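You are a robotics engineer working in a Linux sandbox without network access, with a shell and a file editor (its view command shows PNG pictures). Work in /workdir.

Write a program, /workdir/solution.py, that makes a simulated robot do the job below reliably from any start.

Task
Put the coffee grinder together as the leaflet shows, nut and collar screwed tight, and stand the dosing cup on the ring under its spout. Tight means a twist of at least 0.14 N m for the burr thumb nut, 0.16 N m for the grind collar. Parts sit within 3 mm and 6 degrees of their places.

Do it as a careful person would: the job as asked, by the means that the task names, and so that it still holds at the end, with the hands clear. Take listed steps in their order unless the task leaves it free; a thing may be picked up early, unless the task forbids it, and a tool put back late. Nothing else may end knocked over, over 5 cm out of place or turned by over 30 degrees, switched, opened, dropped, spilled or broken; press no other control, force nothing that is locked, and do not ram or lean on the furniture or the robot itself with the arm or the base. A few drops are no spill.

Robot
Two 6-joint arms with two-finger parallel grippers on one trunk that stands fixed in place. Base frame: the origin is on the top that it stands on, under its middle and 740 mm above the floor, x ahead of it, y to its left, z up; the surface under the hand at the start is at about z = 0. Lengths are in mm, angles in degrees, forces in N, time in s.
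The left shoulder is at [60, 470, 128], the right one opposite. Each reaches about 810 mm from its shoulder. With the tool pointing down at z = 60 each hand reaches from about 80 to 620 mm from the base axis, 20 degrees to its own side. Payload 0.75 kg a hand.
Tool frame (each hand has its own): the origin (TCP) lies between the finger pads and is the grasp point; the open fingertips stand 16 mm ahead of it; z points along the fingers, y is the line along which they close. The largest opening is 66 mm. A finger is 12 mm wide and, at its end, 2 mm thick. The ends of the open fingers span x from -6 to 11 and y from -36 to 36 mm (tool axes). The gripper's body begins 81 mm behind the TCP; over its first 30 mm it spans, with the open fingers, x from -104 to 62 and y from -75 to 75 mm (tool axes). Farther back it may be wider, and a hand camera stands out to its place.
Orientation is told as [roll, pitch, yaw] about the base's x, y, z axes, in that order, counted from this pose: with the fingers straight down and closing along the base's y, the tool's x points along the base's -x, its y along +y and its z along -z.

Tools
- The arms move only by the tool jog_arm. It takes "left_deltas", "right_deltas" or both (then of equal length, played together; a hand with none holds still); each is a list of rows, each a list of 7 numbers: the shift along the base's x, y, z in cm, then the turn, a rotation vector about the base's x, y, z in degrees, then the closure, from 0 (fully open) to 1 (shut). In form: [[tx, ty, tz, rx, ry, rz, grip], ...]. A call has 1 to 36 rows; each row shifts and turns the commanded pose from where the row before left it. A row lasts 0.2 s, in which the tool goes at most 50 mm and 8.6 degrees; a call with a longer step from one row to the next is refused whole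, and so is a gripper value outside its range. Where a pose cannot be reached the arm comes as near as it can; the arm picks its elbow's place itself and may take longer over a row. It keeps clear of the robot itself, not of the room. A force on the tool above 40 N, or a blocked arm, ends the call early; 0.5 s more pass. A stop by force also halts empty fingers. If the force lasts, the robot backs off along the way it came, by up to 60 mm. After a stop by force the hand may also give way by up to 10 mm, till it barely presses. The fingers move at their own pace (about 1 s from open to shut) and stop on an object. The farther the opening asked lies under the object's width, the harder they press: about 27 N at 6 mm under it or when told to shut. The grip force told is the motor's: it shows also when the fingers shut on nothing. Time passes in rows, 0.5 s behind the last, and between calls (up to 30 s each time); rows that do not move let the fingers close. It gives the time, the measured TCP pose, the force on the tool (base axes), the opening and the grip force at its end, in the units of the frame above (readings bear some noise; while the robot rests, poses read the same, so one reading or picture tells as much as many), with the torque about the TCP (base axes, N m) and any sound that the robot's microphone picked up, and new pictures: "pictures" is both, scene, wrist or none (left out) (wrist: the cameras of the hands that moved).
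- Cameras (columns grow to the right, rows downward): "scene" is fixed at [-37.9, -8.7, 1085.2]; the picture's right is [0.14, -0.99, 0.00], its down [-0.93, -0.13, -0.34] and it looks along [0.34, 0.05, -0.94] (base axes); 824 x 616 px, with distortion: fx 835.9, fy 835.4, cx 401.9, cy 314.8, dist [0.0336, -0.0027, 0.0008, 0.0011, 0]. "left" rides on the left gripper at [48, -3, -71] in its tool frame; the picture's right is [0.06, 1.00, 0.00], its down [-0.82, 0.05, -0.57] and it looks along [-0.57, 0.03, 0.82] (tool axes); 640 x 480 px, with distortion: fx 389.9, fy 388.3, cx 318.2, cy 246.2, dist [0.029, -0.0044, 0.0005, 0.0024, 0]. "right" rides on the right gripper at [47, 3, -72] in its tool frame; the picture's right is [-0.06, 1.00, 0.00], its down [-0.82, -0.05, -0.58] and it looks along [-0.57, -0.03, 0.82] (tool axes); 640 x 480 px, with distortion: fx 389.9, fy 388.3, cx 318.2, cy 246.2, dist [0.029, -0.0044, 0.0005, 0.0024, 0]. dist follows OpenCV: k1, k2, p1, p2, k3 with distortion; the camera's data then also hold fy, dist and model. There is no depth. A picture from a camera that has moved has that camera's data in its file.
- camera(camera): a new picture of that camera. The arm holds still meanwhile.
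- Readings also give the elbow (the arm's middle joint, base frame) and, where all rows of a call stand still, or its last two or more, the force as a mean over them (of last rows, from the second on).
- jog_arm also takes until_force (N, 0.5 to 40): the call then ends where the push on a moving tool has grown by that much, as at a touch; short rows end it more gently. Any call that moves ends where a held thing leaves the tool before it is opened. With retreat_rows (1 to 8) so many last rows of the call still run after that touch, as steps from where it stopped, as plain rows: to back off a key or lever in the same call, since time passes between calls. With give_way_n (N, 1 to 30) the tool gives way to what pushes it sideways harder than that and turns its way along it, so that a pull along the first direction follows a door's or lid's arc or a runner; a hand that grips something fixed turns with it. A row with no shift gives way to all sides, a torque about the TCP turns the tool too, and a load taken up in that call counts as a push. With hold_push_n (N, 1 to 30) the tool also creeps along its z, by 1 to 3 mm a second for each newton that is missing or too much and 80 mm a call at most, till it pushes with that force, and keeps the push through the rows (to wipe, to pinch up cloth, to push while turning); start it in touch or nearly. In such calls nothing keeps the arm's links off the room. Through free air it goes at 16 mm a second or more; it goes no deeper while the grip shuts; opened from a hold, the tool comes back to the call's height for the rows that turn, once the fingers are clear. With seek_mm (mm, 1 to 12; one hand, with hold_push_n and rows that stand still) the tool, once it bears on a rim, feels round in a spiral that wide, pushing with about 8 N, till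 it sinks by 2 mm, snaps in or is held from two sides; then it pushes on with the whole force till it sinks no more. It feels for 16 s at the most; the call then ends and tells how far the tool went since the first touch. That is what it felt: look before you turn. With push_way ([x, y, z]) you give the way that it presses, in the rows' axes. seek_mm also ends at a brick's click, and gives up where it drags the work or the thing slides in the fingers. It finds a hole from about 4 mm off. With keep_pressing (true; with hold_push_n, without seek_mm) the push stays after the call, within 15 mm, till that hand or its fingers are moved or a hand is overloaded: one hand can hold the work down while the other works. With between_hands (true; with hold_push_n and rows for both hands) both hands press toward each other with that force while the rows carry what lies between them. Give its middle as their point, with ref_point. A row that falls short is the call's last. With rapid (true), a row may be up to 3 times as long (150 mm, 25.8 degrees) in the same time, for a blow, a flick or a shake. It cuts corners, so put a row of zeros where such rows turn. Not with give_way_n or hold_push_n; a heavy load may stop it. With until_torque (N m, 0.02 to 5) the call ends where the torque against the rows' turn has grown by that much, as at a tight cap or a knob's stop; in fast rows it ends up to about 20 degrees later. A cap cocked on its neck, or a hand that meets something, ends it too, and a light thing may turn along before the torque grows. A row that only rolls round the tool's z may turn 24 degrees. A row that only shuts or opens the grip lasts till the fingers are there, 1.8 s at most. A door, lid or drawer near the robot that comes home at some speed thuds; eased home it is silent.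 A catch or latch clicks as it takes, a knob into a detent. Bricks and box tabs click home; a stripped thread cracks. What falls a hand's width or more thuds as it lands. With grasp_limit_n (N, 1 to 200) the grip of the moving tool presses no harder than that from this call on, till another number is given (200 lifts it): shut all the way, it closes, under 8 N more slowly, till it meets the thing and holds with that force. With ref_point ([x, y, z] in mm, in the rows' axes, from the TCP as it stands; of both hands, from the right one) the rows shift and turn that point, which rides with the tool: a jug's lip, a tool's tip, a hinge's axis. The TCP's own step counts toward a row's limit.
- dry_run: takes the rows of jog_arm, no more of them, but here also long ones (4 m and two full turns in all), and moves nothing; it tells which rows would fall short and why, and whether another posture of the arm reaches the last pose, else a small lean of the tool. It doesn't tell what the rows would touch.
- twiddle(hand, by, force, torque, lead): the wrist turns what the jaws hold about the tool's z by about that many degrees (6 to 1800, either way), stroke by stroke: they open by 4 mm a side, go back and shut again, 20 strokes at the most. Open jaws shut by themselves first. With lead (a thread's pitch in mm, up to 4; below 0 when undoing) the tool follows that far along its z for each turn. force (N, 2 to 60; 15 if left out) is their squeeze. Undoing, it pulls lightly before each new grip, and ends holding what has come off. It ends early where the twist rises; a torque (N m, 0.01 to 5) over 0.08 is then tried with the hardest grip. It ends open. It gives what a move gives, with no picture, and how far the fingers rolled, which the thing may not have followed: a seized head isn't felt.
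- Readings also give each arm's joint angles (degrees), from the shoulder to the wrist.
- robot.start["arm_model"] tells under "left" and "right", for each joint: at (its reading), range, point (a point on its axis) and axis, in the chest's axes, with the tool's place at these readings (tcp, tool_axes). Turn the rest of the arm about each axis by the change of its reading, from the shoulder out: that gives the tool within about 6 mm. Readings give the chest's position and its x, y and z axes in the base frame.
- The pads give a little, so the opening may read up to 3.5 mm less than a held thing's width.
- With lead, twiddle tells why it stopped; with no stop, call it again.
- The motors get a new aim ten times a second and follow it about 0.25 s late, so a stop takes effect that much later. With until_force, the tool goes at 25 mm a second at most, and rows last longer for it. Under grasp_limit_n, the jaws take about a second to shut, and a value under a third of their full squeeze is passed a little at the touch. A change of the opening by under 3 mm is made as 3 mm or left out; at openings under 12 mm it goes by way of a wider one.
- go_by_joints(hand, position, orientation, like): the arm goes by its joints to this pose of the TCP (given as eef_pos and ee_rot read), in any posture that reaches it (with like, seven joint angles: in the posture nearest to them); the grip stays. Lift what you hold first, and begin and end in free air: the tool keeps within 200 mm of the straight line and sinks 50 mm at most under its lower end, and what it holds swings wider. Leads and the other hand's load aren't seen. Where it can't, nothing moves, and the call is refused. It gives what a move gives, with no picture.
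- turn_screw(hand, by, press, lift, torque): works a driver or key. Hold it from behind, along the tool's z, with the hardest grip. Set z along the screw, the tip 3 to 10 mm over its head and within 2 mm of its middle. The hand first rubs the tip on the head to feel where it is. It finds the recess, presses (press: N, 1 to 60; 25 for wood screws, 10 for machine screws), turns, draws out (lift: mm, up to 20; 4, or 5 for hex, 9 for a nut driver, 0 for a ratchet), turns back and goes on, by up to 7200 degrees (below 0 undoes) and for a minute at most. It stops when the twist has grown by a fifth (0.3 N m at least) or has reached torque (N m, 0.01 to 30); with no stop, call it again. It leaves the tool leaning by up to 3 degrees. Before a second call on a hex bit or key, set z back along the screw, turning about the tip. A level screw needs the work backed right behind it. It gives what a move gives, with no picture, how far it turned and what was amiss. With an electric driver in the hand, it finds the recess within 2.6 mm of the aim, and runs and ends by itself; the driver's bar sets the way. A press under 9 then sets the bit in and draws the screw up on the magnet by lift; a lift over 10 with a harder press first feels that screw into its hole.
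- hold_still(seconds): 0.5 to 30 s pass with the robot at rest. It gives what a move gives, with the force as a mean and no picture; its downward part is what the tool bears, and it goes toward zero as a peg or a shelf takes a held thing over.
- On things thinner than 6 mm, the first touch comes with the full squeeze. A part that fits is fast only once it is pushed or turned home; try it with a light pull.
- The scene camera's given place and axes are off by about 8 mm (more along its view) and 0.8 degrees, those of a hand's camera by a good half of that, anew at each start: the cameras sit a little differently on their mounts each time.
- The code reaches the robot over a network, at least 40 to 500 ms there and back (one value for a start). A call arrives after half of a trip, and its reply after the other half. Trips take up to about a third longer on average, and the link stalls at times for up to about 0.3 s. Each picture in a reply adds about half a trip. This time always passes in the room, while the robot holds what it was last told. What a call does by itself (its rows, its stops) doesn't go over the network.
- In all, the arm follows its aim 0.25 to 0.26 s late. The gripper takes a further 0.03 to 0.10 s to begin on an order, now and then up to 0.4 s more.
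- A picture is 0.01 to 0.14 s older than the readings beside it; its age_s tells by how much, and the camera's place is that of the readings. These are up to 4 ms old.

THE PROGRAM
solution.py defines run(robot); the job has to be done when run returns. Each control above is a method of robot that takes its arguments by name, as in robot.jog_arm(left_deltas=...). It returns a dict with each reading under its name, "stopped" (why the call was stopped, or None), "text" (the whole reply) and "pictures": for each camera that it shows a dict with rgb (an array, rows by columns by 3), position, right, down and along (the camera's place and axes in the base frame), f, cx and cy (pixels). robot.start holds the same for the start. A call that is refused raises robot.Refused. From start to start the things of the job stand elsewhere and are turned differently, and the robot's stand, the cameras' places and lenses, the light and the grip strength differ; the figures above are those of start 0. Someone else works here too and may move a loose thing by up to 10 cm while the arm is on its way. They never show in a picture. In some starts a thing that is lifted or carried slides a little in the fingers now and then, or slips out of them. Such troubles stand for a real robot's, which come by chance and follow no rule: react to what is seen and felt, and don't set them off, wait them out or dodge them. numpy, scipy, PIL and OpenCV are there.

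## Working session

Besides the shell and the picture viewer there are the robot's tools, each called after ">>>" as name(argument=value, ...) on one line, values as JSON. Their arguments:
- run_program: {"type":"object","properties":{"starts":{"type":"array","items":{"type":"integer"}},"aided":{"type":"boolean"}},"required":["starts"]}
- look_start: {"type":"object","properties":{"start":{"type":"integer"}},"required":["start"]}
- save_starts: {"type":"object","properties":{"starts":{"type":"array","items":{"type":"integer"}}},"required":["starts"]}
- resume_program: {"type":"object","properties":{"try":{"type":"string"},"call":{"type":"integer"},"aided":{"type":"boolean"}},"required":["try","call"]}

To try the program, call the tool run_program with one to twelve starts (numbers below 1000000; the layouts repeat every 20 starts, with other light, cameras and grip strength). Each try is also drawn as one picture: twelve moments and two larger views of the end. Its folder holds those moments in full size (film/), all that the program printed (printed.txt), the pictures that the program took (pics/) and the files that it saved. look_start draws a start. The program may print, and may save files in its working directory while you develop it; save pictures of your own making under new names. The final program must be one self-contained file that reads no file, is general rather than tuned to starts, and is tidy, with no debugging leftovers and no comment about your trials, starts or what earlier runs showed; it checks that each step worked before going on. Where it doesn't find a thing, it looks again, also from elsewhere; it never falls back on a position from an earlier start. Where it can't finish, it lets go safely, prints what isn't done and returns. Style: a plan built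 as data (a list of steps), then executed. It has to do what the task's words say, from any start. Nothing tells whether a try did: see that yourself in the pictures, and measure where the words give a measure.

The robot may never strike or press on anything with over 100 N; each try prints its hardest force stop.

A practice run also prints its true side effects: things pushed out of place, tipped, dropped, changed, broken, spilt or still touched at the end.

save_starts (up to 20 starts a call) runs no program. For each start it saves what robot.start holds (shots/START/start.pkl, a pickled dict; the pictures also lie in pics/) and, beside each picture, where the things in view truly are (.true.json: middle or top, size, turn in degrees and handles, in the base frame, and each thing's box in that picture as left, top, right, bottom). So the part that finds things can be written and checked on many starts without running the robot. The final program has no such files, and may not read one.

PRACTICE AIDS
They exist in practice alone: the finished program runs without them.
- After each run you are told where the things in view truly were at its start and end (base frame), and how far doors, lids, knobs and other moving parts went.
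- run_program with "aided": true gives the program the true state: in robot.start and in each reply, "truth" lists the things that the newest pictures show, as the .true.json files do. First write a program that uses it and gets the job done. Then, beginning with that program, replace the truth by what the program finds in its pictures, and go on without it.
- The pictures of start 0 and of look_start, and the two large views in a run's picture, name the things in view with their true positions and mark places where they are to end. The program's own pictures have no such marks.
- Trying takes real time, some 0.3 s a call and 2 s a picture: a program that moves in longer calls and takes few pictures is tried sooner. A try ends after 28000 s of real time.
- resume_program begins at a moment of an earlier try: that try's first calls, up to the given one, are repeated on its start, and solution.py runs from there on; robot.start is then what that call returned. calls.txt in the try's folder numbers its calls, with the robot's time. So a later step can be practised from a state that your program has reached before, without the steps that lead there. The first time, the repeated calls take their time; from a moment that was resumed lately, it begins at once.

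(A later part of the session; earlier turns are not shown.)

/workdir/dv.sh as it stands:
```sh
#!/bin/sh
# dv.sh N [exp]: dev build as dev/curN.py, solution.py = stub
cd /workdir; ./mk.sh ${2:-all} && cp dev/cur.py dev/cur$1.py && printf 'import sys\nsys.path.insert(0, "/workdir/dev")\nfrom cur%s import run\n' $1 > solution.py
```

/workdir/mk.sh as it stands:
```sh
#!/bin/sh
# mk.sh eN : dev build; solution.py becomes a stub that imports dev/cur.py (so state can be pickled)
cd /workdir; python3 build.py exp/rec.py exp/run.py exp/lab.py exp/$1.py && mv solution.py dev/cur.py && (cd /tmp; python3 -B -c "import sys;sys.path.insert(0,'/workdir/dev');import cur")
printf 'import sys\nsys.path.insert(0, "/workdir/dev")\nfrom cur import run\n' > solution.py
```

```bash
cd /workdir && diff -r src_s13 src; cat exp/rec.py exp/run.py exp/lab.py exp/all.py; cat runs/069_start407/log.txt | cut -c1-220 | head -60
```

```text
diff -r src_s13/20_shapes.py src/20_shapes.py
167,168c167,174
<         self.skin = np.vstack([self.skin, shape.skin + foot])
<         self.radius, self.height = norm(self.skin - self.centre).max(), self.skin[:, 2].max()
---
>         self.wrap(np.vstack([self.skin, shape.skin + foot]))
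> 
>     def remove_last(self):
>         shape, _ = self.parts.pop()
>         self.wrap(self.skin[:-len(shape.skin)])
> 
>     def wrap(self, skin):
>         self.skin, self.radius, self.height = skin, norm(skin - self.centre).max(), skin[:, 2].max()
228a235
> LID_SHOULDER = 10.2
diff -r src_s13/40_world.py src/40_world.py
21c21
<     """A thing with its colours; a part also has the height and width at which it is pinched."""
---
>     """A thing with its colours. A part has handles, each a height and a width; a second one serves to right it."""
25,26c25
<     pinch: float = 0
<     width: float = 0
---
>     handles: tuple = ((0, 0),)
27a27
>     righting: bool = False
36a37,44
>     def pinch(self):
>         return self.handles[self.righting][0]
> 
>     @property
>     def width(self):
>         return self.handles[self.righting][1]
> 
>     @property
63,65c71,73
<         Thing("ring burr", RING, [blue], pinch=25.5, width=57.5),
<         Thing("collar", COLLAR, [black], pinch=44.5, width=57.5),
<         Thing("lid", LID, [oak], pinch=19, width=17.7),
---
>         Thing("ring burr", RING, [blue], [(25.5, 57.5)]),
>         Thing("collar", COLLAR, [black], [(44.5, 57.5)]),
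>         Thing("lid", LID, [oak], [(19, 17.7), (4, 58)]),
67,71c75,79
<         Thing("hopper", HOPPER, [amber], pinch=56, width=57.5, squeeze=15),
<         Thing("cup", CUP, [steel], pinch=42, width=54, squeeze=15),
<         Thing("thumb nut", NUT, [brass], pinch=8.5, width=19.9),
<         Thing("cone burr", CONE, [steel, dim], pinch=26, width=17.7),
<         *(Thing(f"spring {number}", SPRING, [steel], pinch=20, width=9.6) for number in (1, 2, 3)),
---
>         Thing("hopper", HOPPER, [amber], [(56, 57.5)], squeeze=15),
>         Thing("cup", CUP, [steel], [(42, 54)], squeeze=15),
>         Thing("thumb nut", NUT, [brass], [(8.5, 19.9)]),
>         Thing("cone burr", CONE, [steel, dim], [(26, 17.7)]),
>         *(Thing(f"spring {number}", SPRING, [steel], [(20, 9.6)]) for number in (1, 2, 3)),
91c99
<         self.things, self.sights = {thing.name: thing for thing in inventory()}, []
---
>         self.things, self.fitted, self.sights = {thing.name: thing for thing in inventory()}, {}, []
94a103,113
> 
>     def count_to_grinder(self, part, foot):
>         self.grinder.shape.add(part.shape, foot)
>         self.fitted[part.name] = self.things.pop(part.name)
> 
>     def single_out(self, name):
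>         """The part of this name. The one that was last counted to the grinder then counts for itself again."""
>         if name in self.fitted:
>             self.grinder.shape.remove_last()
>             self.things[name] = self.fitted.pop(name)
>         return self.things[name]
diff -r src_s13/70_skills.py src/70_skills.py
60,61c60,61
< def pictures_around(cell, spot, distance):
<     """Pictures of the table around a spot, from several sides."""
---
> def pictures_around(cell, spot, distance, height=0, tilt=0):
>     """Pictures of what is around a spot at this height over the table, from several sides."""
67c67
<             pictures.append(picture_from(arm, spot * (1, 1, 0), distance, heading + turned, 0))
---
>             pictures.append(picture_from(arm, np.r_[spot[:2], height], distance, heading + turned, tilt))
292,293c292,294
<             grasps = (choose_grasp(cell, part, some) for some in (goals, *table_goals(cell.world, part)))
<             grasp = next(filter(None, grasps), None)
---
>             part.righting = len(part.handles) > 1 and not upright(part.place.pose)
>             choices = [] if part.righting else goals, *table_goals(cell.world, part)
>             grasp = next(filter(None, (choose_grasp(cell, part, some) for some in choices)), None)
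300c301
<         if np.isfinite(effort):
---
>         if np.isfinite(effort) and not part.righting:
390a392,398
> def sits(cell, part, foot):
>     """Whether the map has a part at this place of the grinder."""
>     placed = inv(cell.world.grinder.place.pose) @ part.place.pose
>     note("  sits", part.name, placed[:3, 3] - foot, between(placed[:3, 2], Z), truth(cell, part))
>     return not part.place.hand and norm(placed[:3, 3] - foot) < 2.8 and between(placed[:3, 2], Z) < 6
> 
> 
398,402c406,407
<         placed, seen = inv(grinder.place.pose) @ part.place.pose, seen or shown
<         note("  confirm", part.name, shown, placed[:3, 3] - foot, between(placed[:3, 2], Z), truth(cell, part))
<         if shown and norm(placed[:3, 3] - foot) < 2.8 and between(placed[:3, 2], Z) < 6:
<             grinder.shape.add(part.shape, foot)
<             del cell.world.things[part.name]
---
>         if shown and sits(cell, part, foot):
>             cell.world.count_to_grinder(part, foot)
403a409
>         seen = seen or shown
413a420,447
> 
> 
> def look_for_lid(cell, lid, seat):
>     """Seeks the lid on the hopper: in its seat, or overturned on the rim."""
>     world, grinder = cell.world, cell.world.grinder
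>     pictures = pictures_around(cell, grinder.place.pose[:3, 3], 190, seat.rim, 25)
>     lid.place = None
>     for picture in pictures:
>         world.follow(picture, grinder)
>     overturned = shift((seat.rim + LID_SHOULDER) * Z) @ turn(Y, 180)
>     places = [Place(LID, grinder.place.pose @ shift(seat.foot), LOOSE)]
>     places += [at_rest(lid, grinder.place.pose @ shift(spot) @ overturned)
>                for spot in (0 * Z, *circle(0 * Z, 12, 8)[:, :3])]
>     merits = [backing(world, pictures, lid, place) for place in places]
>     note("  LID", len(pictures), np.array(merits))
>     if max(merits) > .55:
>         lid.place = places[np.argmax(merits)]
>         sight_in_all(world, pictures, lid)
>     else:
>         forget(lid, grinder.place.pose[:3, 3])
> 
> 
> def keep_lid_on(cell, lid, seat):
>     """The lid lies loose, so it is looked at once more, and put on again if it has come off."""
>     if not lid.place or lid.middle[2] > Grinder.FLOOR:
>         look_for_lid(cell, lid, seat)
>     if not (lid.place and sits(cell, lid, seat.foot)):
>         insert(cell, lid, seat)
diff -r src_s13/80_plan.py src/80_plan.py
19a20
> LID_SEAT = Seat(237.4 * Z, 244.5, 244.5)
33c34
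<     Step("put the lid on the hopper", insert, "lid", (Seat(237.4 * Z, 244.5, 244.5),)),
---
>     Step("put the lid on the hopper", insert, "lid", (LID_SEAT,)),
34a36
>     Step("see that the lid is still on the hopper", keep_lid_on, "lid", (LID_SEAT,)),
40c42
<     part = [cell.world.things[step.part]] if step.part else []
---
>     part = [cell.world.single_out(step.part)] if step.part else []
import os
os.environ["OMP_NUM_THREADS"] = "1"
import sys, pickle, time, traceback, os
np.set_printoptions(precision=2, suppress=True, linewidth=200)
cv2.setNumThreads(1)
LOG = open("log.txt", "w")
def note(*a):
    print(*[round(float(x), 2) if isinstance(x, (float, np.floating)) else x for x in a], file=LOG, flush=True)
class Recorder:
    def __init__(s, robot):
        s.robot, s.start, s.Refused, s.t0, s.n, s.file = robot, robot.start, robot.Refused, time.time(), 0, open("log.pkl", "wb")
        pickle.dump(s.start, s.file)
    def __getattr__(s, name):
        def f(**kw):
            t = time.time(); r = getattr(s.robot, name)(**kw); s.n += 1
            q = dict(r); q["pictures"] = {k: dict(v, rgb=None) for k, v in (r.get("pictures") or {}).items()}
            pickle.dump(dict(n=s.n, name=name, kw=kw, r=q, real=time.time() - t), s.file); s.file.flush()
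            return r
        return f
    def save(s): s.file.close()
KIND = {"burr spring": "spring", "cone burr": "cone", "burr thumb nut": "nut", "ring burr": "ring", "grind collar": "collar", "bean hopper": "hopper", "hopper lid": "lid", "dosing cup": "cup"}
KIND = {"burr spring": "spring", "cone burr": "cone", "burr thumb nut": "nut", "ring burr": "ring", "grind collar": "collar", "bean hopper": "hopper", "hopper lid": "lid", "dosing cup": "cup"}
def run(robot):
    rec = Recorder(robot)
    try:
        go(rec)
    except Exception:
        note(traceback.format_exc()); print(traceback.format_exc()[-400:])
    finally:
        note("real", time.time() - rec.t0, "calls", rec.n); rec.save()
def KD(th): return 'block' if 'block' in th.name else 'nut' if 'nut' in th.name else th.name.split()[0]
def gpose(t): return shift([*t['centre'][:2], 0]) @ turn(Z, t['yaw']) @ shift([0, 28, 0])
def truth(cell, thing):
    T = [t for t in cell.reply.get('truth') or [] if KIND.get(t['name']) == KD(thing)]
    if not T or not thing.place: return ''
    c = apply(cell.world.pose(thing.place, cell.joints), thing.shape.centre); t = min(T, key=lambda t: norm(c - t['centre']))
    g = [t for t in cell.reply['truth'] if t['name'] == 'coffee grinder']; G = cell.world.grinder.place
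    if g and G and norm(c - G.pose[:3, 3]) < 330:
        return 'T: inG true %s est %s tilt %s yaw %s' % (apply(inv(gpose(g[-1])), t['centre']).round(1), apply(inv(G.pose), c).round(1), t['tilt'], t.get('yaw'))
    return 'T: est-true %s tilt %s yaw %s' % ((c - t['centre']).round(1), t['tilt'], t.get('yaw'))
def keep(cell, name):
    r, cell.robot = cell.robot, None; reply = cell.reply; cell.reply = {**reply, 'pictures': {}}
    pickle.dump(cell, open(name + '.pkl', 'wb')); cell.robot, cell.reply = r, reply; note('KEPT', name, 'call', r.n + getattr(cell, 'n0', 0), 't', cell.reply['t'])
def restore(rec, path, n0=0):
    cell = pickle.load(open('/workdir/runs/' + path + '.pkl', 'rb')); cell.robot = rec; cell.reply = {**cell.reply, **rec.start}; cell.n0 = n0
    return cell
def execute(cell, first=0, last=99):
    for number, step in list(enumerate(PLAN))[first:last]:
        trouble = perform(cell, step)
        if trouble:
            print("Not done", step.task, trouble); break
        keep(cell, 's%d' % (number + 1))
    else: print("done")
    clear_hands(cell)
def go(rec):
    execute(Cell(rec))
== calibrate the cameras t 1791.8
  fingers left 0.9
  fingers left 0.9
  fingers right 0.9
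  fingers right 0.9
== find the grinder and its parts t 1807.5
     leaflet 0.64 [457.34 369.29   0.6 ] [0.45 0.01 0.89] 1.08 0
     spring block 0.69 [324.49 323.25   0.  ] [0. 0. 1.] 1.13 0
MAP 680 [('grinder', array([270., 128.])), ('leaflet', array([462., 370.])), ('spring block', array([323., 326.]))]
     follow left grinder [(np.float64(0.58), 1.3, 585), (np.float64(0.58), 0.8, 586)]
       same [-0.12 -0.05  0.   -0.    0.01  0.03]
     follow left grinder [(np.float64(0.57), 2.2, 567), (np.float64(0.58), 1.9, 567)]
       same [-0.28 -0.22  0.   -0.02  0.01 -0.05]
     follow left grinder [(np.float64(0.61), 1.4, 453), (np.float64(0.61), 1.1, 456)]
       same [-0.14 -0.12  0.   -0.01  0.01  0.01]
     follow right grinder [(np.float64(0.55), 2.5, 561), (np.float64(0.55), 2.3, 560)]
       same [-1.5  -0.23 -0.    0.02 -0.02 -0.21]
     follow right grinder [(np.float64(0.63), 1.9, 539), (np.float64(0.63), 1.1, 537)]
       same [ 0.03 -0.38 -0.   -0.01  0.01 -0.03]
     follow right grinder [(np.float64(0.59), 1.7, 460), (np.float64(0.59), 0.8, 465)]
       same [ 0.38 -0.17  0.   -0.02 -0.03 -0.01]
== see that the lid is still on the hopper t 1943.3
     follow left grinder [(np.float64(0.63), 1.7, 393), (np.float64(0.63), 1.0, 395)]
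       same [ 0.   -0.12 -0.   -0.   -0.01 -0.  ]
     follow left grinder [(np.float64(0.6), 2.1, 372), (np.float64(0.61), 2.2, 373)]
       same [-0.08  0.02  0.    0.    0.   -0.  ]
     follow left grinder [(np.float64(0.63), 0.5, 380), (np.float64(0.64), 0.5, 379)]
       same [ 0.02  0.03  0.    0.   -0.   -0.  ]
  LID 3 [0.32 0.59 0.59 0.55 0.59 0.63 0.63 0.62 0.63 0.57]
  sits lid [-13.38  -9.43  17.61] 179.67 T: inG true [-14.8  -9.9 242. ] est [-13.3  -9.4 241. ] tilt 180 yaw -71.0
  grasp lid inf None
  grasp lid inf None
  grasp lid 16.51 ('left', 66, 90, array([ 0.79, -0.61,  0.01]))
     follow left lid [(np.float64(0.72), 0.9, 145), (np.float64(0.72), 0.8, 145)]
       same [-0.07 -0.   -0.    0.02 -0.02 -0.  ]
     follow left lid [(np.float64(0.68), 2.1, 127), (np.float64(0.69), 2.2, 128)]
       same [ 0.03 -0.07 -0.01 -0.07 -0.07 -0.  ]
     follow left lid [(np.float64(0.71), 2.3, 138), (np.float64(0.71), 2.5, 138)]
       same [ 0.01  0.04 -0.    0.08  0.06  0.  ]
     follow left lid [(np.float64(0.65), 2.0, 115), (np.float64(0.65), 1.4, 116)]
       same [-0.02 -0.15 -0.02  0.03 -0.   -0.  ]
     follow left lid [(np.float64(0.63), 1.0, 112), (np.float64(0.63), 0.4, 112)]
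       same [ 0.02 -0.1  -0.    0.04  0.01 -0.  ]
   settle 5 [-0.91 -0.17  0.31]
  grip 56.6 32.7 T: inG true [-15.7  -8.9 242. ] est [-13.4  -9.6 241.1] tilt 180 yaw -71.0
     track lid [ 0.1  0.   0.3 -0.4] 0.92 0.92
  held 56.6 T: inG true [-17.7  -8.7 294. ] est [-15.8  -7.7 293. ] tilt 180 yaw -71.0
SET DOWN lid [169.98 -96.38  21.43] [-0.43 -0.75  0.5 ]
     SLID lid [-0.   -0.05 -0.1   1.8 ] 0.17 -0.01
   settle 1 [ 0.93  1.65 -1.25]
   press [ 2.17  0.   -1.25] -> [ 0.58  1.   -1.06] 56.6 [1.6, -1.6, 5.9]
     track lid [-0.1  0.   0.   0. ] 0.65 0.64
  FORGET lid [ 165.13 -107.04   27.32]
     lid 0.51 [170.04 -95.61   0.  ] [0. 0. 1.] 0.95 0
     lid 0.37 [171.06 -97.91  28.6 ] [ 0.  0. -1.] 0.69 0
     lid 0.53 [169.98 -94.98  -0.08] [ 0. -0.  1.] 0.94 0
     lid 0.53 [170.04 -94.84   0.  ] [0. 0. 1.] 0.94 0
  FOUND lid [170.04 -94.95  13.94] [0. 0. 1.] T: inG true [ 215.4 -116.2   14. ] est [ 215.2 -117.1   13.2] tilt 0 yaw -78.0
  grasp lid 3.5 ('left', 35.7, 18, array([ 0.06, -0.3 , -0.95]))
     follow left lid [(np.float64(0.79), 1.6, 189), (np.float64(0.79), 1.5, 190)]
```

```bash
cd /workdir && sed -n '1195,1253p' runs/056_start407/calls.txt | cut -c1-150 | awk 'NR%3==1' ; ./dv.sh 65 relid; cat solution.py
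```

```text
1195 1681.2 s jog_arm
1198 1685.7 s jog_arm
1201 1689.7 s jog_arm
1204 1694.4 s jog_arm
1207 1704.3 s jog_arm
1210 1710.0 s jog_arm
1213 1713.7 s jog_arm
1216 1717.4 s jog_arm
1219 1720.9 s jog_arm
1222 1724.4 s jog_arm
1225 1734.0 s jog_arm
1228 1743.0 s jog_arm
1231 1752.8 s jog_arm
1234 1759.1 s jog_arm
1237 1763.8 s jog_arm
1240 1766.7 s jog_arm
1243 1770.0 s jog_arm
1246 1774.1 s jog_arm
1249 1780.4 s jog_arm
1252 1786.0 s jog_arm
import sys
sys.path.insert(0, "/workdir/dev")
from cur65 import run
```

>>> resume_program(try="056_start407", call=1206, aided=true)

```text
start 407: the program ran to its end; ended at 1855 s after 71 calls; force stops 0; side effects: none; picture: runs/070_start407/film.png
truly, at the start (base frame, mm): coffee grinder middle [236.0, 122.0, 85.0], turned -83.0 degrees; burr spring middle [351.0, 1.0, 13.0], turned 18.0 degrees; burr spring middle [263.0, 412.0, 13.0], turned -123.0 degrees; burr spring middle [74.0, 186.0, 13.0], turned 146.0 degrees; cone burr middle [403.0, 187.0, 17.0], turned -165.0 degrees; ring burr middle [255.0, 509.0, 15.0], turned 93.0 degrees; bean hopper middle [296.0, -283.0, 34.0], turned -1.0 degrees; hopper lid middle [390.0, -142.0, 14.0], turned 74.0 degrees; dosing cup middle [459.0, 21.0, 29.0], turned 126.0 degrees; burr thumb nut middle [232.0, 295.0, 8.0], turned 71.0 degrees; grind collar middle [274.0, -130.0, 26.0], turned -81.0 degrees; spring block middle [320.0, 325.0, 8.0], turned -90.0 degrees; grinder leaflet middle [555.0, 370.0, 133.0], turned -91.0 degrees
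truly, at the end (base frame, mm): coffee grinder middle [237.0, 127.0, 85.0], turned -86.0 degrees; bean hopper middle [264.0, 130.0, 211.0], turned 116.0 degrees; hopper lid middle [264.0, 130.0, 252.0], turned 165.0 degrees; dosing cup middle [459.0, 21.0, 29.0], turned 126.0 degrees; grind collar middle [265.0, 129.0, 163.0], turned -63.0 degrees; spring block middle [320.0, 325.0, 8.0], turned -90.0 degrees; grinder leaflet middle [555.0, 370.0, 133.0], turned -91.0 degrees
None
trouble: None
```

```bash
cd /workdir && grep -A12 "see that the lid" runs/070_start407/log.txt | cut -c1-220
```

```text
== see that the lid is still on the hopper t 1834.0
     follow left grinder [(np.float64(0.65), 0.4, 394), (np.float64(0.65), 0.2, 395)]
       same [ 0.04 -0.06 -0.   -0.    0.    0.  ]
     follow left grinder [(np.float64(0.62), 1.0, 372), (np.float64(0.62), 0.6, 373)]
       same [-0.02 -0.02  0.   -0.    0.    0.  ]
     follow left grinder [(np.float64(0.62), 1.4, 378), (np.float64(0.62), 1.3, 380)]
       same [ 0.02 -0.08 -0.   -0.   -0.    0.  ]
  LID 3 [0.76 0.41 0.44 0.4  0.42 0.4  0.41 0.43 0.45 0.43]
  sits lid [-0.3   0.08  0.5 ] 0.29 T: inG true [ -1.1  -0.9 252. ] est [ -0.4   0.1 251.9] tilt 0 yaw 165.0
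real 119.64 calls 71
```

```bash
cd /workdir && for r in 067 068; do echo $r; tail -3 runs/${r}_start407/calls.txt | cut -c1-150; wc -l runs/${r}_start407/calls.txt; tail -3 runs/${r}_start407/printed.txt | cut -c1-300; done
```

```text
067
1249 1767.6 s camera
1250 1768.8 s jog_arm
1251 1768.8 s camera
1251 runs/067_start407/calls.txt
4 [173.9, 119.3, 61.8] [-0.2, 8.9, -0.4] [] [('r lid', [264.0, 130.0, 252.0], 0), ('g cup', [172.0, 122.0, 39.0], 0)]
5 [174.1, 119.9, 61.7] [0.2, 16.0, 2.4] [] [('r lid', [264.0, 130.0, 252.0], 0), ('g cup', [172.0, 123.0, 39.0], 1)]
6 [174.4, 120.1, 61.2] [-1.2, 18.7, 3.9] ['heard: thud'] [('r lid', [616.0, -434.0, 43.0], 27), ('g cup', [172.0, 123.0, 39.0], 0)]
068
1266 1956.5 s camera
1267 1959.3 s jog_arm
1268 1959.4 s camera
1268 runs/068_start407/calls.txt
4 78.2 [] [([271.0, 122.0, 242.0], 180, -90.0), ([175.0, 125.0, 39.0], 0, 93.0)]
5 78.0 [] [([271.0, 122.0, 242.0], 180, -90.0), ([175.0, 126.0, 39.0], 0, 93.0)]
6 77.9 [] [([271.0, 122.0, 242.0], 180, -90.0), ([175.0, 126.0, 39.0], 0, 93.0)]
```

>>> resume_program(try="067_start407", call=1251, aided=true)

```text
start 407: the program ran to its end; ended at 3326 s after 760 calls; force stops 0; side effects: none; picture: runs/071_start407/film.png
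truly, at the start (base frame, mm): coffee grinder middle [236.0, 122.0, 85.0], turned -83.0 degrees; burr spring middle [351.0, 1.0, 13.0], turned 18.0 degrees; burr spring middle [263.0, 412.0, 13.0], turned -123.0 degrees; burr spring middle [74.0, 186.0, 13.0], turned 146.0 degrees; cone burr middle [403.0, 187.0, 17.0], turned -165.0 degrees; ring burr middle [255.0, 509.0, 15.0], turned 93.0 degrees; bean hopper middle [296.0, -283.0, 34.0], turned -1.0 degrees; hopper lid middle [390.0, -142.0, 14.0], turned 74.0 degrees; dosing cup middle [459.0, 21.0, 29.0], turned 126.0 degrees; burr thumb nut middle [232.0, 295.0, 8.0], turned 71.0 degrees; grind collar middle [274.0, -130.0, 26.0], turned -81.0 degrees; spring block middle [320.0, 325.0, 8.0], turned -90.0 degrees; grinder leaflet middle [555.0, 370.0, 133.0], turned -91.0 degrees
truly, at the end (base frame, mm): coffee grinder middle [237.0, 127.0, 85.0], turned -86.0 degrees; ring burr middle [265.0, 130.0, 154.0], turned 23.0 degrees; bean hopper middle [264.0, 130.0, 211.0], turned 117.0 degrees; hopper lid middle [682.0, -512.0, 9.0], turned -90.0 degrees; dosing cup middle [172.0, 123.0, 39.0], turned 94.0 degrees; burr thumb nut middle [265.0, 130.0, 168.0], turned 39.0 degrees; grind collar middle [265.0, 130.0, 163.0], turned -63.0 degrees; spring block middle [320.0, 325.0, 8.0], turned -90.0 degrees; grinder leaflet middle [555.0, 370.0, 133.0], turned -91.0 degrees
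None
trouble: the lid is nowhere to be seen
```

```bash
cd /workdir && grep -A30 "see that the lid" runs/071_start407/log.txt | grep -v "follow\|same" | cut -c1-220 | head -50
```

```text
== see that the lid is still on the hopper t 1911.7
  LID 3 [0.37 0.42 0.4  0.41 0.42 0.44 0.44 0.44 0.41 0.41]
  FORGET lid [268.8  130.6   -0.02]
TROUBLE the lid is nowhere to be seen 
== see that the lid is still on the hopper t 2070.1
  LID 3 [0.4  0.44 0.42 0.44 0.4  0.44 0.46 0.44 0.43 0.4 ]
  FORGET lid [268.73 130.61  -0.02]
TROUBLE the lid is nowhere to be seen 
== see that the lid is still on the hopper t 2226.6
  LID 3 [0.37 0.42 0.4  0.4  0.42 0.47 0.44 0.43 0.41 0.39]
  FORGET lid [268.67 130.64  -0.02]
TROUBLE the lid is nowhere to be seen 
== see that the lid is still on the hopper t 2383.2
  LID 3 [0.38 0.42 0.41 0.39 0.43 0.44 0.44 0.44 0.42 0.37]
  FORGET lid [268.66 130.62  -0.02]
TROUBLE the lid is nowhere to be seen 
== see that the lid is still on the hopper t 2540.0
  LID 3 [0.36 0.41 0.4  0.42 0.42 0.42 0.45 0.42 0.42 0.4 ]
  FORGET lid [268.64 130.63  -0.02]
TROUBLE the lid is nowhere to be seen 
== see that the lid is still on the hopper t 2697.3
  LID 3 [0.35 0.43 0.42 0.43 0.44 0.43 0.44 0.44 0.41 0.4 ]
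  FORGET lid [268.61 130.66  -0.02]
TROUBLE the lid is nowhere to be seen 
== see that the lid is still on the hopper t 2852.6
  LID 3 [0.37 0.42 0.4  0.42 0.41 0.43 0.43 0.43 0.41 0.39]
  FORGET lid [268.58 130.65  -0.02]
TROUBLE the lid is nowhere to be seen 
== see that the lid is still on the hopper t 3011.4
  LID 3 [0.4  0.43 0.41 0.42 0.42 0.43 0.45 0.45 0.41 0.43]
  FORGET lid [268.57 130.64  -0.02]
TROUBLE the lid is nowhere to be seen 
== see that the lid is still on the hopper t 3167.3
  LID 3 [0.37 0.41 0.41 0.41 0.39 0.42 0.46 0.43 0.42 0.41]
  FORGET lid [268.56 130.65  -0.02]
TROUBLE the lid is nowhere to be seen 
real 959.81 calls 760
```

View /workdir/runs/071_start407/film.png

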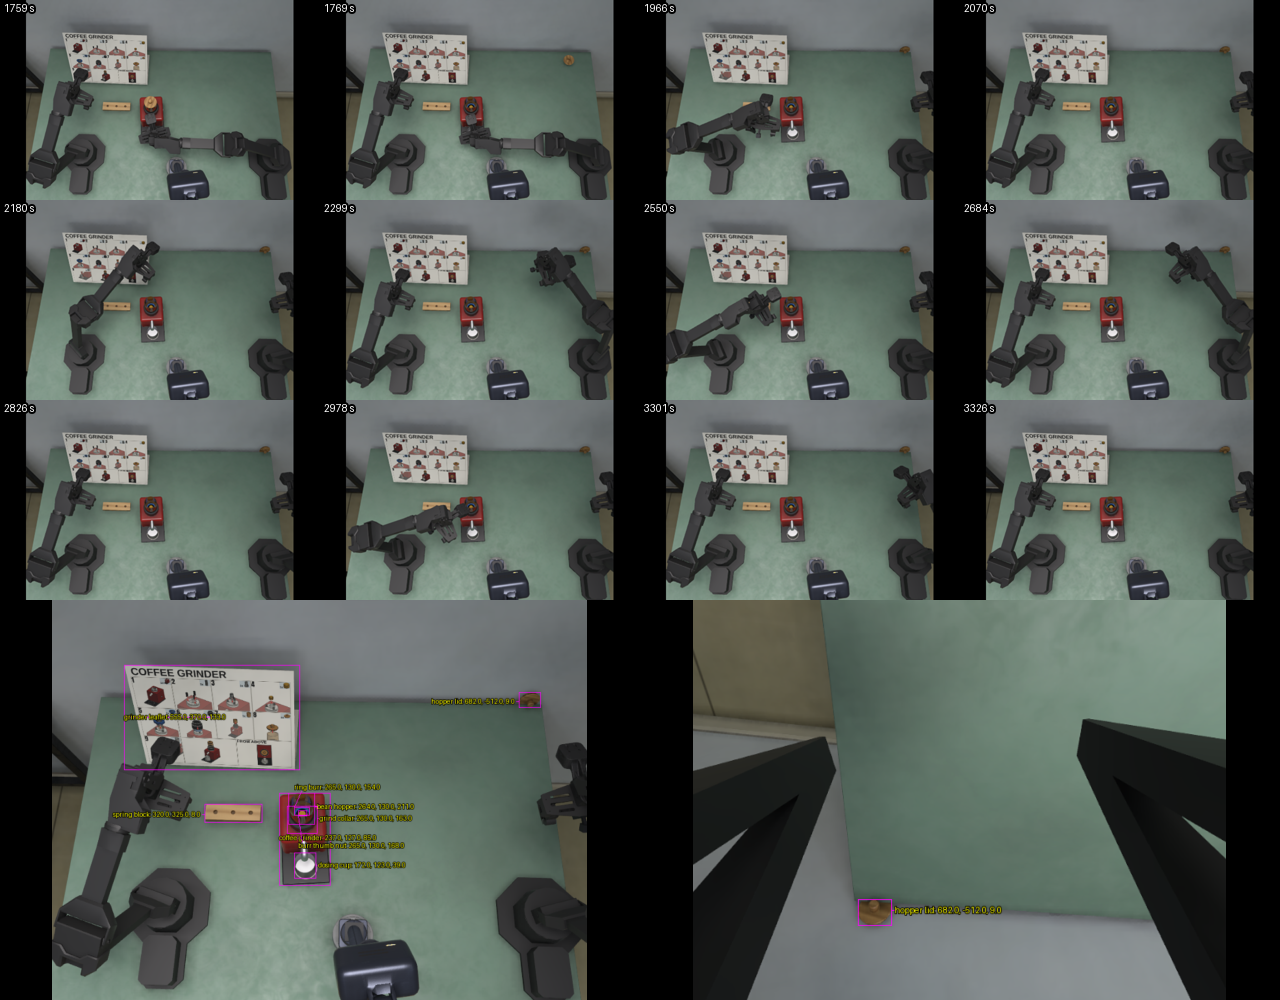

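```bash
cd /workdir
./dv.sh 66; cat solution.py
```

```text
import sys
sys.path.insert(0, "/workdir/dev")
from cur66 import run
```

>>> run_program(starts=[440,441,443,445,446,447,448,449,450,453,454,455], aided=true)

```text
start 440: the program ran to its end; ended at 2144 s after 1276 calls; force stops 0; side effects: none; picture: runs/072_start440/film.png
truly, at the start (base frame, mm): coffee grinder middle [281.0, -39.0, 85.0], turned -88.0 degrees; burr spring middle [383.0, 88.0, 13.0], turned 110.0 degrees; burr spring middle [274.0, 100.0, 13.0], turned 157.0 degrees; burr spring middle [311.0, 175.0, 13.0], turned 147.0 degrees; cone burr middle [140.0, 113.0, 17.0], turned 33.0 degrees; ring burr middle [229.0, 424.0, 15.0], turned -87.0 degrees; bean hopper middle [499.0, -72.0, 34.0], turned 159.0 degrees; hopper lid middle [399.0, -363.0, 14.0], turned 127.0 degrees; dosing cup middle [483.0, -216.0, 29.0], turned 134.0 degrees; burr thumb nut middle [245.0, 135.0, 8.0], turned -128.0 degrees; grind collar middle [274.0, -246.0, 26.0], turned -84.0 degrees; spring block middle [370.0, 225.0, 8.0], turned -90.0 degrees; grinder leaflet middle [567.0, 273.0, 133.0], turned -100.0 degrees
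truly, at the end (base frame, mm): coffee grinder middle [281.0, -39.0, 85.0], turned -88.0 degrees; bean hopper middle [309.0, -38.0, 211.0], turned -177.0 degrees; hopper lid middle [309.0, -38.0, 252.0], turned 168.0 degrees; dosing cup middle [216.0, -41.0, 39.0], turned 113.0 degrees; grind collar middle [309.0, -38.0, 163.0], turned -57.0 degrees; spring block middle [370.0, 225.0, 8.0], turned -90.0 degrees; grinder leaflet middle [567.0, 273.0, 133.0], turned -100.0 degrees
done

start 441: the program ran to its end; ended at 2245 s after 1173 calls; force stops 0; side effects: none; picture: runs/072_start441/film.png
truly, at the start (base frame, mm): coffee grinder middle [305.0, -6.0, 85.0], turned -28.0 degrees; burr spring middle [294.0, 322.0, 13.0], turned -25.0 degrees; burr spring middle [272.0, 194.0, 13.0], turned -6.0 degrees; burr spring middle [136.0, 216.0, 13.0], turned 62.0 degrees; cone burr middle [161.0, 25.0, 17.0], turned -107.0 degrees; ring burr middle [52.0, 301.0, 15.0], turned 162.0 degrees; bean hopper middle [313.0, -330.0, 34.0], turned 167.0 degrees; hopper lid middle [259.0, -241.0, 14.0], turned -22.0 degrees; dosing cup middle [130.0, -288.0, 29.0], turned -30.0 degrees; burr thumb nut middle [384.0, 170.0, 8.0], turned 177.0 degrees; grind collar middle [498.0, -146.0, 26.0], turned -133.0 degrees; spring block middle [320.0, 225.0, 8.0], turned -90.0 degrees; grinder leaflet middle [551.0, 272.0, 133.0], turned -86.0 degrees
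truly, at the end (base frame, mm): coffee grinder middle [303.0, -6.0, 85.0], turned -29.0 degrees; bean hopper middle [317.0, 18.0, 211.0], turned -157.0 degrees; hopper lid middle [317.0, 18.0, 252.0], turned 85.0 degrees; dosing cup middle [271.0, -62.0, 39.0], turned 75.0 degrees; grind collar middle [317.0, 19.0, 163.0], turned -79.0 degrees; spring block middle [320.0, 225.0, 8.0], turned -90.0 degrees; grinder leaflet middle [551.0, 272.0, 133.0], turned -86.0 degrees
done

start 443: the program ran to its end; ended at 2130 s after 1171 calls; force stops 0; side effects: none; picture: runs/072_start443/film.png
truly, at the start (base frame, mm): coffee grinder middle [284.0, -73.0, 85.0], turned 89.0 degrees; burr spring middle [201.0, 145.0, 13.0], turned -70.0 degrees; burr spring middle [313.0, 63.0, 13.0], turned -62.0 degrees; burr spring middle [427.0, -77.0, 13.0], turned 118.0 degrees; cone burr middle [346.0, 128.0, 17.0], turned -64.0 degrees; ring burr middle [268.0, 253.0, 15.0], turned 108.0 degrees; bean hopper middle [408.0, -328.0, 34.0], turned -88.0 degrees; hopper lid middle [198.0, -262.0, 14.0], turned -58.0 degrees; dosing cup middle [206.0, 87.0, 29.0], turned -11.0 degrees; burr thumb nut middle [279.0, 102.0, 8.0], turned -136.0 degrees; grind collar middle [515.0, -58.0, 26.0], turned -37.0 degrees; spring block middle [420.0, 225.0, 8.0], turned -90.0 degrees; grinder leaflet middle [656.0, 334.0, 133.0], turned -92.0 degrees
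truly, at the end (base frame, mm): coffee grinder middle [285.0, -75.0, 85.0], turned 87.0 degrees; bean hopper middle [257.0, -74.0, 211.0], turned -44.0 degrees; hopper lid middle [257.0, -74.0, 252.0], turned -50.0 degrees; dosing cup middle [350.0, -78.0, 39.0], turned 154.0 degrees; grind collar middle [257.0, -74.0, 163.0], turned -9.0 degrees; spring block middle [420.0, 225.0, 8.0], turned -90.0 degrees
done

start 445: the program ran to its end; ended at 1978 s after 1217 calls; force stops 0; side effects: none; picture: runs/072_start445/film.png
truly, at the start (base frame, mm): coffee grinder middle [307.0, 47.0, 85.0], turned -89.0 degrees; burr spring middle [470.0, 117.0, 13.0], turned 57.0 degrees; burr spring middle [501.0, 139.0, 13.0], turned 99.0 degrees; burr spring middle [344.0, 175.0, 13.0], turned -84.0 degrees; cone burr middle [291.0, 498.0, 17.0], turned 132.0 degrees; ring burr middle [393.0, 451.0, 15.0], turned -32.0 degrees; bean hopper middle [443.0, -147.0, 34.0], turned -16.0 degrees; hopper lid middle [433.0, -254.0, 14.0], turned 12.0 degrees; burr thumb nut middle [480.0, 325.0, 8.0], turned -12.0 degrees; grind collar middle [484.0, -3.0, 26.0], turned -61.0 degrees; spring block middle [420.0, 275.0, 8.0], turned -90.0 degrees; grinder leaflet middle [632.0, 393.0, 133.0], turned -88.0 degrees
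truly, at the end (base frame, mm): coffee grinder middle [307.0, 47.0, 85.0], turned -89.0 degrees; bean hopper middle [335.0, 48.0, 211.0], turned 4.0 degrees; hopper lid middle [335.0, 48.0, 252.0], turned -27.0 degrees; dosing cup middle [241.0, 46.0, 39.0], turned -177.0 degrees; grind collar middle [335.0, 48.0, 163.0], turned -56.0 degrees; spring block middle [420.0, 275.0, 8.0], turned -90.0 degrees
done

start 446: the program ran to its end; ended at 2208 s after 1230 calls; force stops 0; side effects: none; picture: runs/072_start446/film.png
truly, at the start (base frame, mm): coffee grinder middle [326.0, -40.0, 85.0], turned -120.0 degrees; burr spring middle [453.0, 124.0, 13.0], turned 81.0 degrees; burr spring middle [411.0, 427.0, 13.0], turned 166.0 degrees; burr spring middle [497.0, 199.0, 13.0], turned -37.0 degrees; cone burr middle [171.0, 366.0, 17.0], turned 7.0 degrees; ring burr middle [272.0, 285.0, 15.0], turned -17.0 degrees; bean hopper middle [210.0, -383.0, 34.0], turned 22.0 degrees; hopper lid middle [220.0, -270.0, 14.0], turned 27.0 degrees; dosing cup middle [547.0, -11.0, 29.0], turned 143.0 degrees; burr thumb nut middle [244.0, 159.0, 8.0], turned -89.0 degrees; grind collar middle [527.0, -135.0, 26.0], turned 174.0 degrees; spring block middle [420.0, 225.0, 8.0], turned -90.0 degrees; grinder leaflet middle [644.0, 327.0, 133.0], turned -86.0 degrees
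truly, at the end (base frame, mm): coffee grinder middle [326.0, -40.0, 85.0], turned -120.0 degrees; bean hopper middle [350.0, -53.0, 211.0], turned 166.0 degrees; hopper lid middle [350.0, -53.0, 252.0], turned 31.0 degrees; dosing cup middle [269.0, -7.0, 39.0], turned 166.0 degrees; grind collar middle [350.0, -54.0, 163.0], turned -150.0 degrees; spring block middle [420.0, 225.0, 8.0], turned -90.0 degrees
done

start 447: the program ran to its end; ended at 2380 s after 1293 calls; force stops 0; side effects: none; picture: runs/072_start447/film.png
truly, at the start (base frame, mm): coffee grinder middle [236.0, 122.0, 85.0], turned -83.0 degrees; burr spring middle [351.0, 1.0, 13.0], turned 18.0 degrees; burr spring middle [263.0, 412.0, 13.0], turned -123.0 degrees; burr spring middle [74.0, 186.0, 13.0], turned 146.0 degrees; cone burr middle [403.0, 187.0, 17.0], turned -165.0 degrees; ring burr middle [255.0, 509.0, 15.0], turned 93.0 degrees; bean hopper middle [296.0, -283.0, 34.0], turned -1.0 degrees; hopper lid middle [390.0, -142.0, 14.0], turned 74.0 degrees; dosing cup middle [459.0, 21.0, 29.0], turned 126.0 degrees; burr thumb nut middle [232.0, 295.0, 8.0], turned 71.0 degrees; grind collar middle [274.0, -130.0, 26.0], turned -81.0 degrees; spring block middle [320.0, 325.0, 8.0], turned -90.0 degrees; grinder leaflet middle [555.0, 370.0, 133.0], turned -91.0 degrees
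truly, at the end (base frame, mm): coffee grinder middle [236.0, 124.0, 85.0], turned -84.0 degrees; bean hopper middle [263.0, 127.0, 211.0], turned 118.0 degrees; hopper lid middle [263.0, 127.0, 252.0], turned 165.0 degrees; dosing cup middle [172.0, 117.0, 39.0], turned 91.0 degrees; grind collar middle [264.0, 127.0, 163.0], turned -62.0 degrees; spring block middle [320.0, 325.0, 8.0], turned -90.0 degrees; grinder leaflet middle [555.0, 370.0, 133.0], turned -91.0 degrees
done

start 448: the program ran to its end; ended at 1735 s after 1098 calls; force stops 0; side effects: none; picture: runs/072_start448/film.png
truly, at the start (base frame, mm): coffee grinder middle [281.0, 126.0, 85.0], turned -99.0 degrees; burr spring middle [131.0, 157.0, 13.0], turned -73.0 degrees; burr spring middle [420.0, 255.0, 13.0], turned 22.0 degrees; burr spring middle [245.0, 251.0, 13.0], turned 69.0 degrees; cone burr middle [455.0, 39.0, 17.0], turned 112.0 degrees; ring burr middle [219.0, 335.0, 15.0], turned 49.0 degrees; bean hopper middle [473.0, -166.0, 34.0], turned -17.0 degrees; hopper lid middle [192.0, -186.0, 14.0], turned -132.0 degrees; dosing cup middle [336.0, -13.0, 29.0], turned 95.0 degrees; burr thumb nut middle [310.0, -83.0, 8.0], turned 39.0 degrees; grind collar middle [335.0, -178.0, 26.0], turned 108.0 degrees; spring block middle [370.0, 325.0, 8.0], turned -90.0 degrees; grinder leaflet middle [592.0, 385.0, 133.0], turned -88.0 degrees
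truly, at the end (base frame, mm): coffee grinder middle [279.0, 133.0, 85.0], turned -102.0 degrees; bean hopper middle [307.0, 127.0, 211.0], turned -37.0 degrees; hopper lid middle [306.0, 127.0, 252.0], turned -106.0 degrees; dosing cup middle [215.0, 146.0, 39.0], turned 58.0 degrees; grind collar middle [307.0, 127.0, 163.0], turned 131.0 degrees; spring block middle [370.0, 325.0, 8.0], turned -90.0 degrees; grinder leaflet middle [592.0, 385.0, 133.0], turned -88.0 degrees
done

start 449: the program ran to its end; ended at 1948 s after 1232 calls; force stops 0; side effects: none; picture: runs/072_start449/film.png
truly, at the start (base frame, mm): coffee grinder middle [235.0, -11.0, 85.0], turned 95.0 degrees; burr spring middle [112.0, 265.0, 13.0], turned 3.0 degrees; burr spring middle [265.0, 233.0, 13.0], turned 158.0 degrees; burr spring middle [188.0, 134.0, 13.0], turned 52.0 degrees; cone burr middle [331.0, 399.0, 17.0], turned 170.0 degrees; ring burr middle [237.0, 317.0, 15.0], turned 59.0 degrees; bean hopper middle [233.0, -412.0, 34.0], turned 39.0 degrees; hopper lid middle [171.0, -186.0, 14.0], turned 61.0 degrees; dosing cup middle [-2.0, -136.0, 29.0], turned -59.0 degrees; burr thumb nut middle [243.0, 142.0, 8.0], turned 48.0 degrees; grind collar middle [318.0, -164.0, 26.0], turned -167.0 degrees; spring block middle [320.0, 225.0, 8.0], turned -90.0 degrees; grinder leaflet middle [517.0, 329.0, 133.0], turned -94.0 degrees
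truly, at the end (base frame, mm): coffee grinder middle [240.0, -21.0, 85.0], turned 90.0 degrees; bean hopper middle [213.0, -21.0, 211.0], turned 85.0 degrees; hopper lid middle [213.0, -21.0, 252.0], turned 61.0 degrees; dosing cup middle [305.0, -21.0, 39.0], turned 6.0 degrees; grind collar middle [212.0, -21.0, 163.0], turned -137.0 degrees; spring block middle [320.0, 225.0, 8.0], turned -90.0 degrees; grinder leaflet middle [517.0, 329.0, 133.0], turned -94.0 degrees
done

start 450: the program ran to its end; ended at 1807 s after 1118 calls; force stops 0; side effects: none; picture: runs/072_start450/film.png
truly, at the start (base frame, mm): coffee grinder middle [362.0, 50.0, 85.0], turned -90.0 degrees; burr spring middle [541.0, 65.0, 13.0], turned 61.0 degrees; burr spring middle [389.0, -56.0, 13.0], turned -175.0 degrees; burr spring middle [348.0, 169.0, 13.0], turned 47.0 degrees; cone burr middle [178.0, 98.0, 17.0], turned -175.0 degrees; ring burr middle [400.0, 471.0, 15.0], turned -56.0 degrees; bean hopper middle [193.0, -174.0, 34.0], turned -176.0 degrees; hopper lid middle [338.0, -152.0, 14.0], turned -56.0 degrees; dosing cup middle [366.0, -334.0, 29.0], turned -29.0 degrees; burr thumb nut middle [473.0, 248.0, 8.0], turned 154.0 degrees; grind collar middle [508.0, -81.0, 26.0], turned -9.0 degrees; spring block middle [420.0, 275.0, 8.0], turned -90.0 degrees
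truly, at the end (base frame, mm): coffee grinder middle [362.0, 50.0, 85.0], turned -90.0 degrees; bean hopper middle [390.0, 50.0, 211.0], turned -150.0 degrees; hopper lid middle [390.0, 50.0, 252.0], turned -38.0 degrees; dosing cup middle [296.0, 50.0, 39.0], turned -45.0 degrees; grind collar middle [390.0, 50.0, 163.0], turned 10.0 degrees; spring block middle [420.0, 275.0, 8.0], turned -90.0 degrees
done

start 453: the program ran to its end; ended at 2073 s after 1266 calls; force stops 0; side effects: none; picture: runs/072_start453/film.png
truly, at the start (base frame, mm): coffee grinder middle [502.0, -21.0, 85.0], turned 72.0 degrees; burr spring middle [326.0, 189.0, 13.0], turned -24.0 degrees; burr spring middle [236.0, 234.0, 13.0], turned -171.0 degrees; burr spring middle [254.0, 299.0, 13.0], turned -171.0 degrees; cone burr middle [434.0, 367.0, 17.0], turned 132.0 degrees; ring burr middle [266.0, 133.0, 15.0], turned 13.0 degrees; bean hopper middle [453.0, -193.0, 34.0], turned -118.0 degrees; hopper lid middle [422.0, -311.0, 14.0], turned -2.0 degrees; dosing cup middle [279.0, -88.0, 29.0], turned 111.0 degrees; burr thumb nut middle [352.0, 4.0, 8.0], turned 164.0 degrees; grind collar middle [197.0, -240.0, 26.0], turned -62.0 degrees; spring block middle [420.0, 225.0, 8.0], turned -90.0 degrees; grinder leaflet middle [650.0, 307.0, 133.0], turned -94.0 degrees
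truly, at the end (base frame, mm): coffee grinder middle [503.0, -19.0, 85.0], turned 72.0 degrees; bean hopper middle [476.0, -10.0, 211.0], turned -58.0 degrees; hopper lid middle [476.0, -10.0, 252.0], turned -61.0 degrees; dosing cup middle [565.0, -39.0, 39.0], turned -48.0 degrees; grind collar middle [477.0, -10.0, 163.0], turned -153.0 degrees; spring block middle [420.0, 225.0, 8.0], turned -90.0 degrees
done

start 454: the program ran to its end; ended at 1819 s after 1136 calls; force stops 0; side effects: none; picture: runs/072_start454/film.png
truly, at the start (base frame, mm): coffee grinder middle [488.0, -73.0, 85.0], turned 130.0 degrees; burr spring middle [293.0, 129.0, 13.0], turned -112.0 degrees; burr spring middle [501.0, 285.0, 13.0], turned -179.0 degrees; burr spring middle [350.0, 194.0, 13.0], turned 152.0 degrees; cone burr middle [511.0, 359.0, 17.0], turned 179.0 degrees; ring burr middle [132.0, 289.0, 15.0], turned 175.0 degrees; bean hopper middle [485.0, -375.0, 34.0], turned -147.0 degrees; hopper lid middle [537.0, -248.0, 14.0], turned -136.0 degrees; dosing cup middle [130.0, -211.0, 29.0], turned 93.0 degrees; burr thumb nut middle [259.0, 50.0, 8.0], turned -161.0 degrees; grind collar middle [197.0, -90.0, 26.0], turned -165.0 degrees; spring block middle [420.0, 225.0, 8.0], turned -90.0 degrees; grinder leaflet middle [648.0, 343.0, 133.0], turned -92.0 degrees
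truly, at the end (base frame, mm): coffee grinder middle [488.0, -73.0, 85.0], turned 130.0 degrees; bean hopper middle [467.0, -92.0, 211.0], turned -117.0 degrees; hopper lid middle [467.0, -92.0, 252.0], turned -122.0 degrees; dosing cup middle [538.0, -33.0, 39.0], turned 117.0 degrees; grind collar middle [467.0, -91.0, 163.0], turned -161.0 degrees; spring block middle [420.0, 225.0, 8.0], turned -90.0 degrees
done

start 455: the program ran to its end; ended at 2830 s after 1450 calls; force stops 0; side effects: none; picture: runs/072_start455/film.png
truly, at the start (base frame, mm): coffee grinder middle [241.0, -151.0, 85.0], turned -75.0 degrees; burr spring middle [314.0, 224.0, 13.0], turned -35.0 degrees; burr spring middle [342.0, 125.0, 13.0], turned 92.0 degrees; burr spring middle [357.0, 284.0, 13.0], turned -156.0 degrees; cone burr middle [170.0, 169.0, 17.0], turned 113.0 degrees; ring burr middle [458.0, 37.0, 15.0], turned -68.0 degrees; bean hopper middle [462.0, -235.0, 34.0], turned 96.0 degrees; hopper lid middle [230.0, -304.0, 14.0], turned -173.0 degrees; dosing cup middle [427.0, -135.0, 29.0], turned -180.0 degrees; burr thumb nut middle [351.0, 1.0, 8.0], turned 79.0 degrees; grind collar middle [335.0, -365.0, 26.0], turned -19.0 degrees; grinder leaflet middle [579.0, 310.0, 133.0], turned -91.0 degrees; spring block middle [420.0, 175.0, 8.0], turned -90.0 degrees
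truly, at the end (base frame, mm): coffee grinder middle [241.0, -151.0, 85.0], turned -75.0 degrees; burr spring middle [239.0, -199.0, 132.0], turned 143.0 degrees; bean hopper middle [268.0, -144.0, 211.0], turned 121.0 degrees; hopper lid middle [268.0, -145.0, 252.0], turned -162.0 degrees; dosing cup middle [179.0, -167.0, 39.0], turned 66.0 degrees; grind collar middle [268.0, -143.0, 163.0], turned 31.0 degrees; grinder leaflet middle [579.0, 310.0, 133.0], turned -91.0 degrees; spring block middle [420.0, 175.0, 8.0], turned -90.0 degrees
done
```

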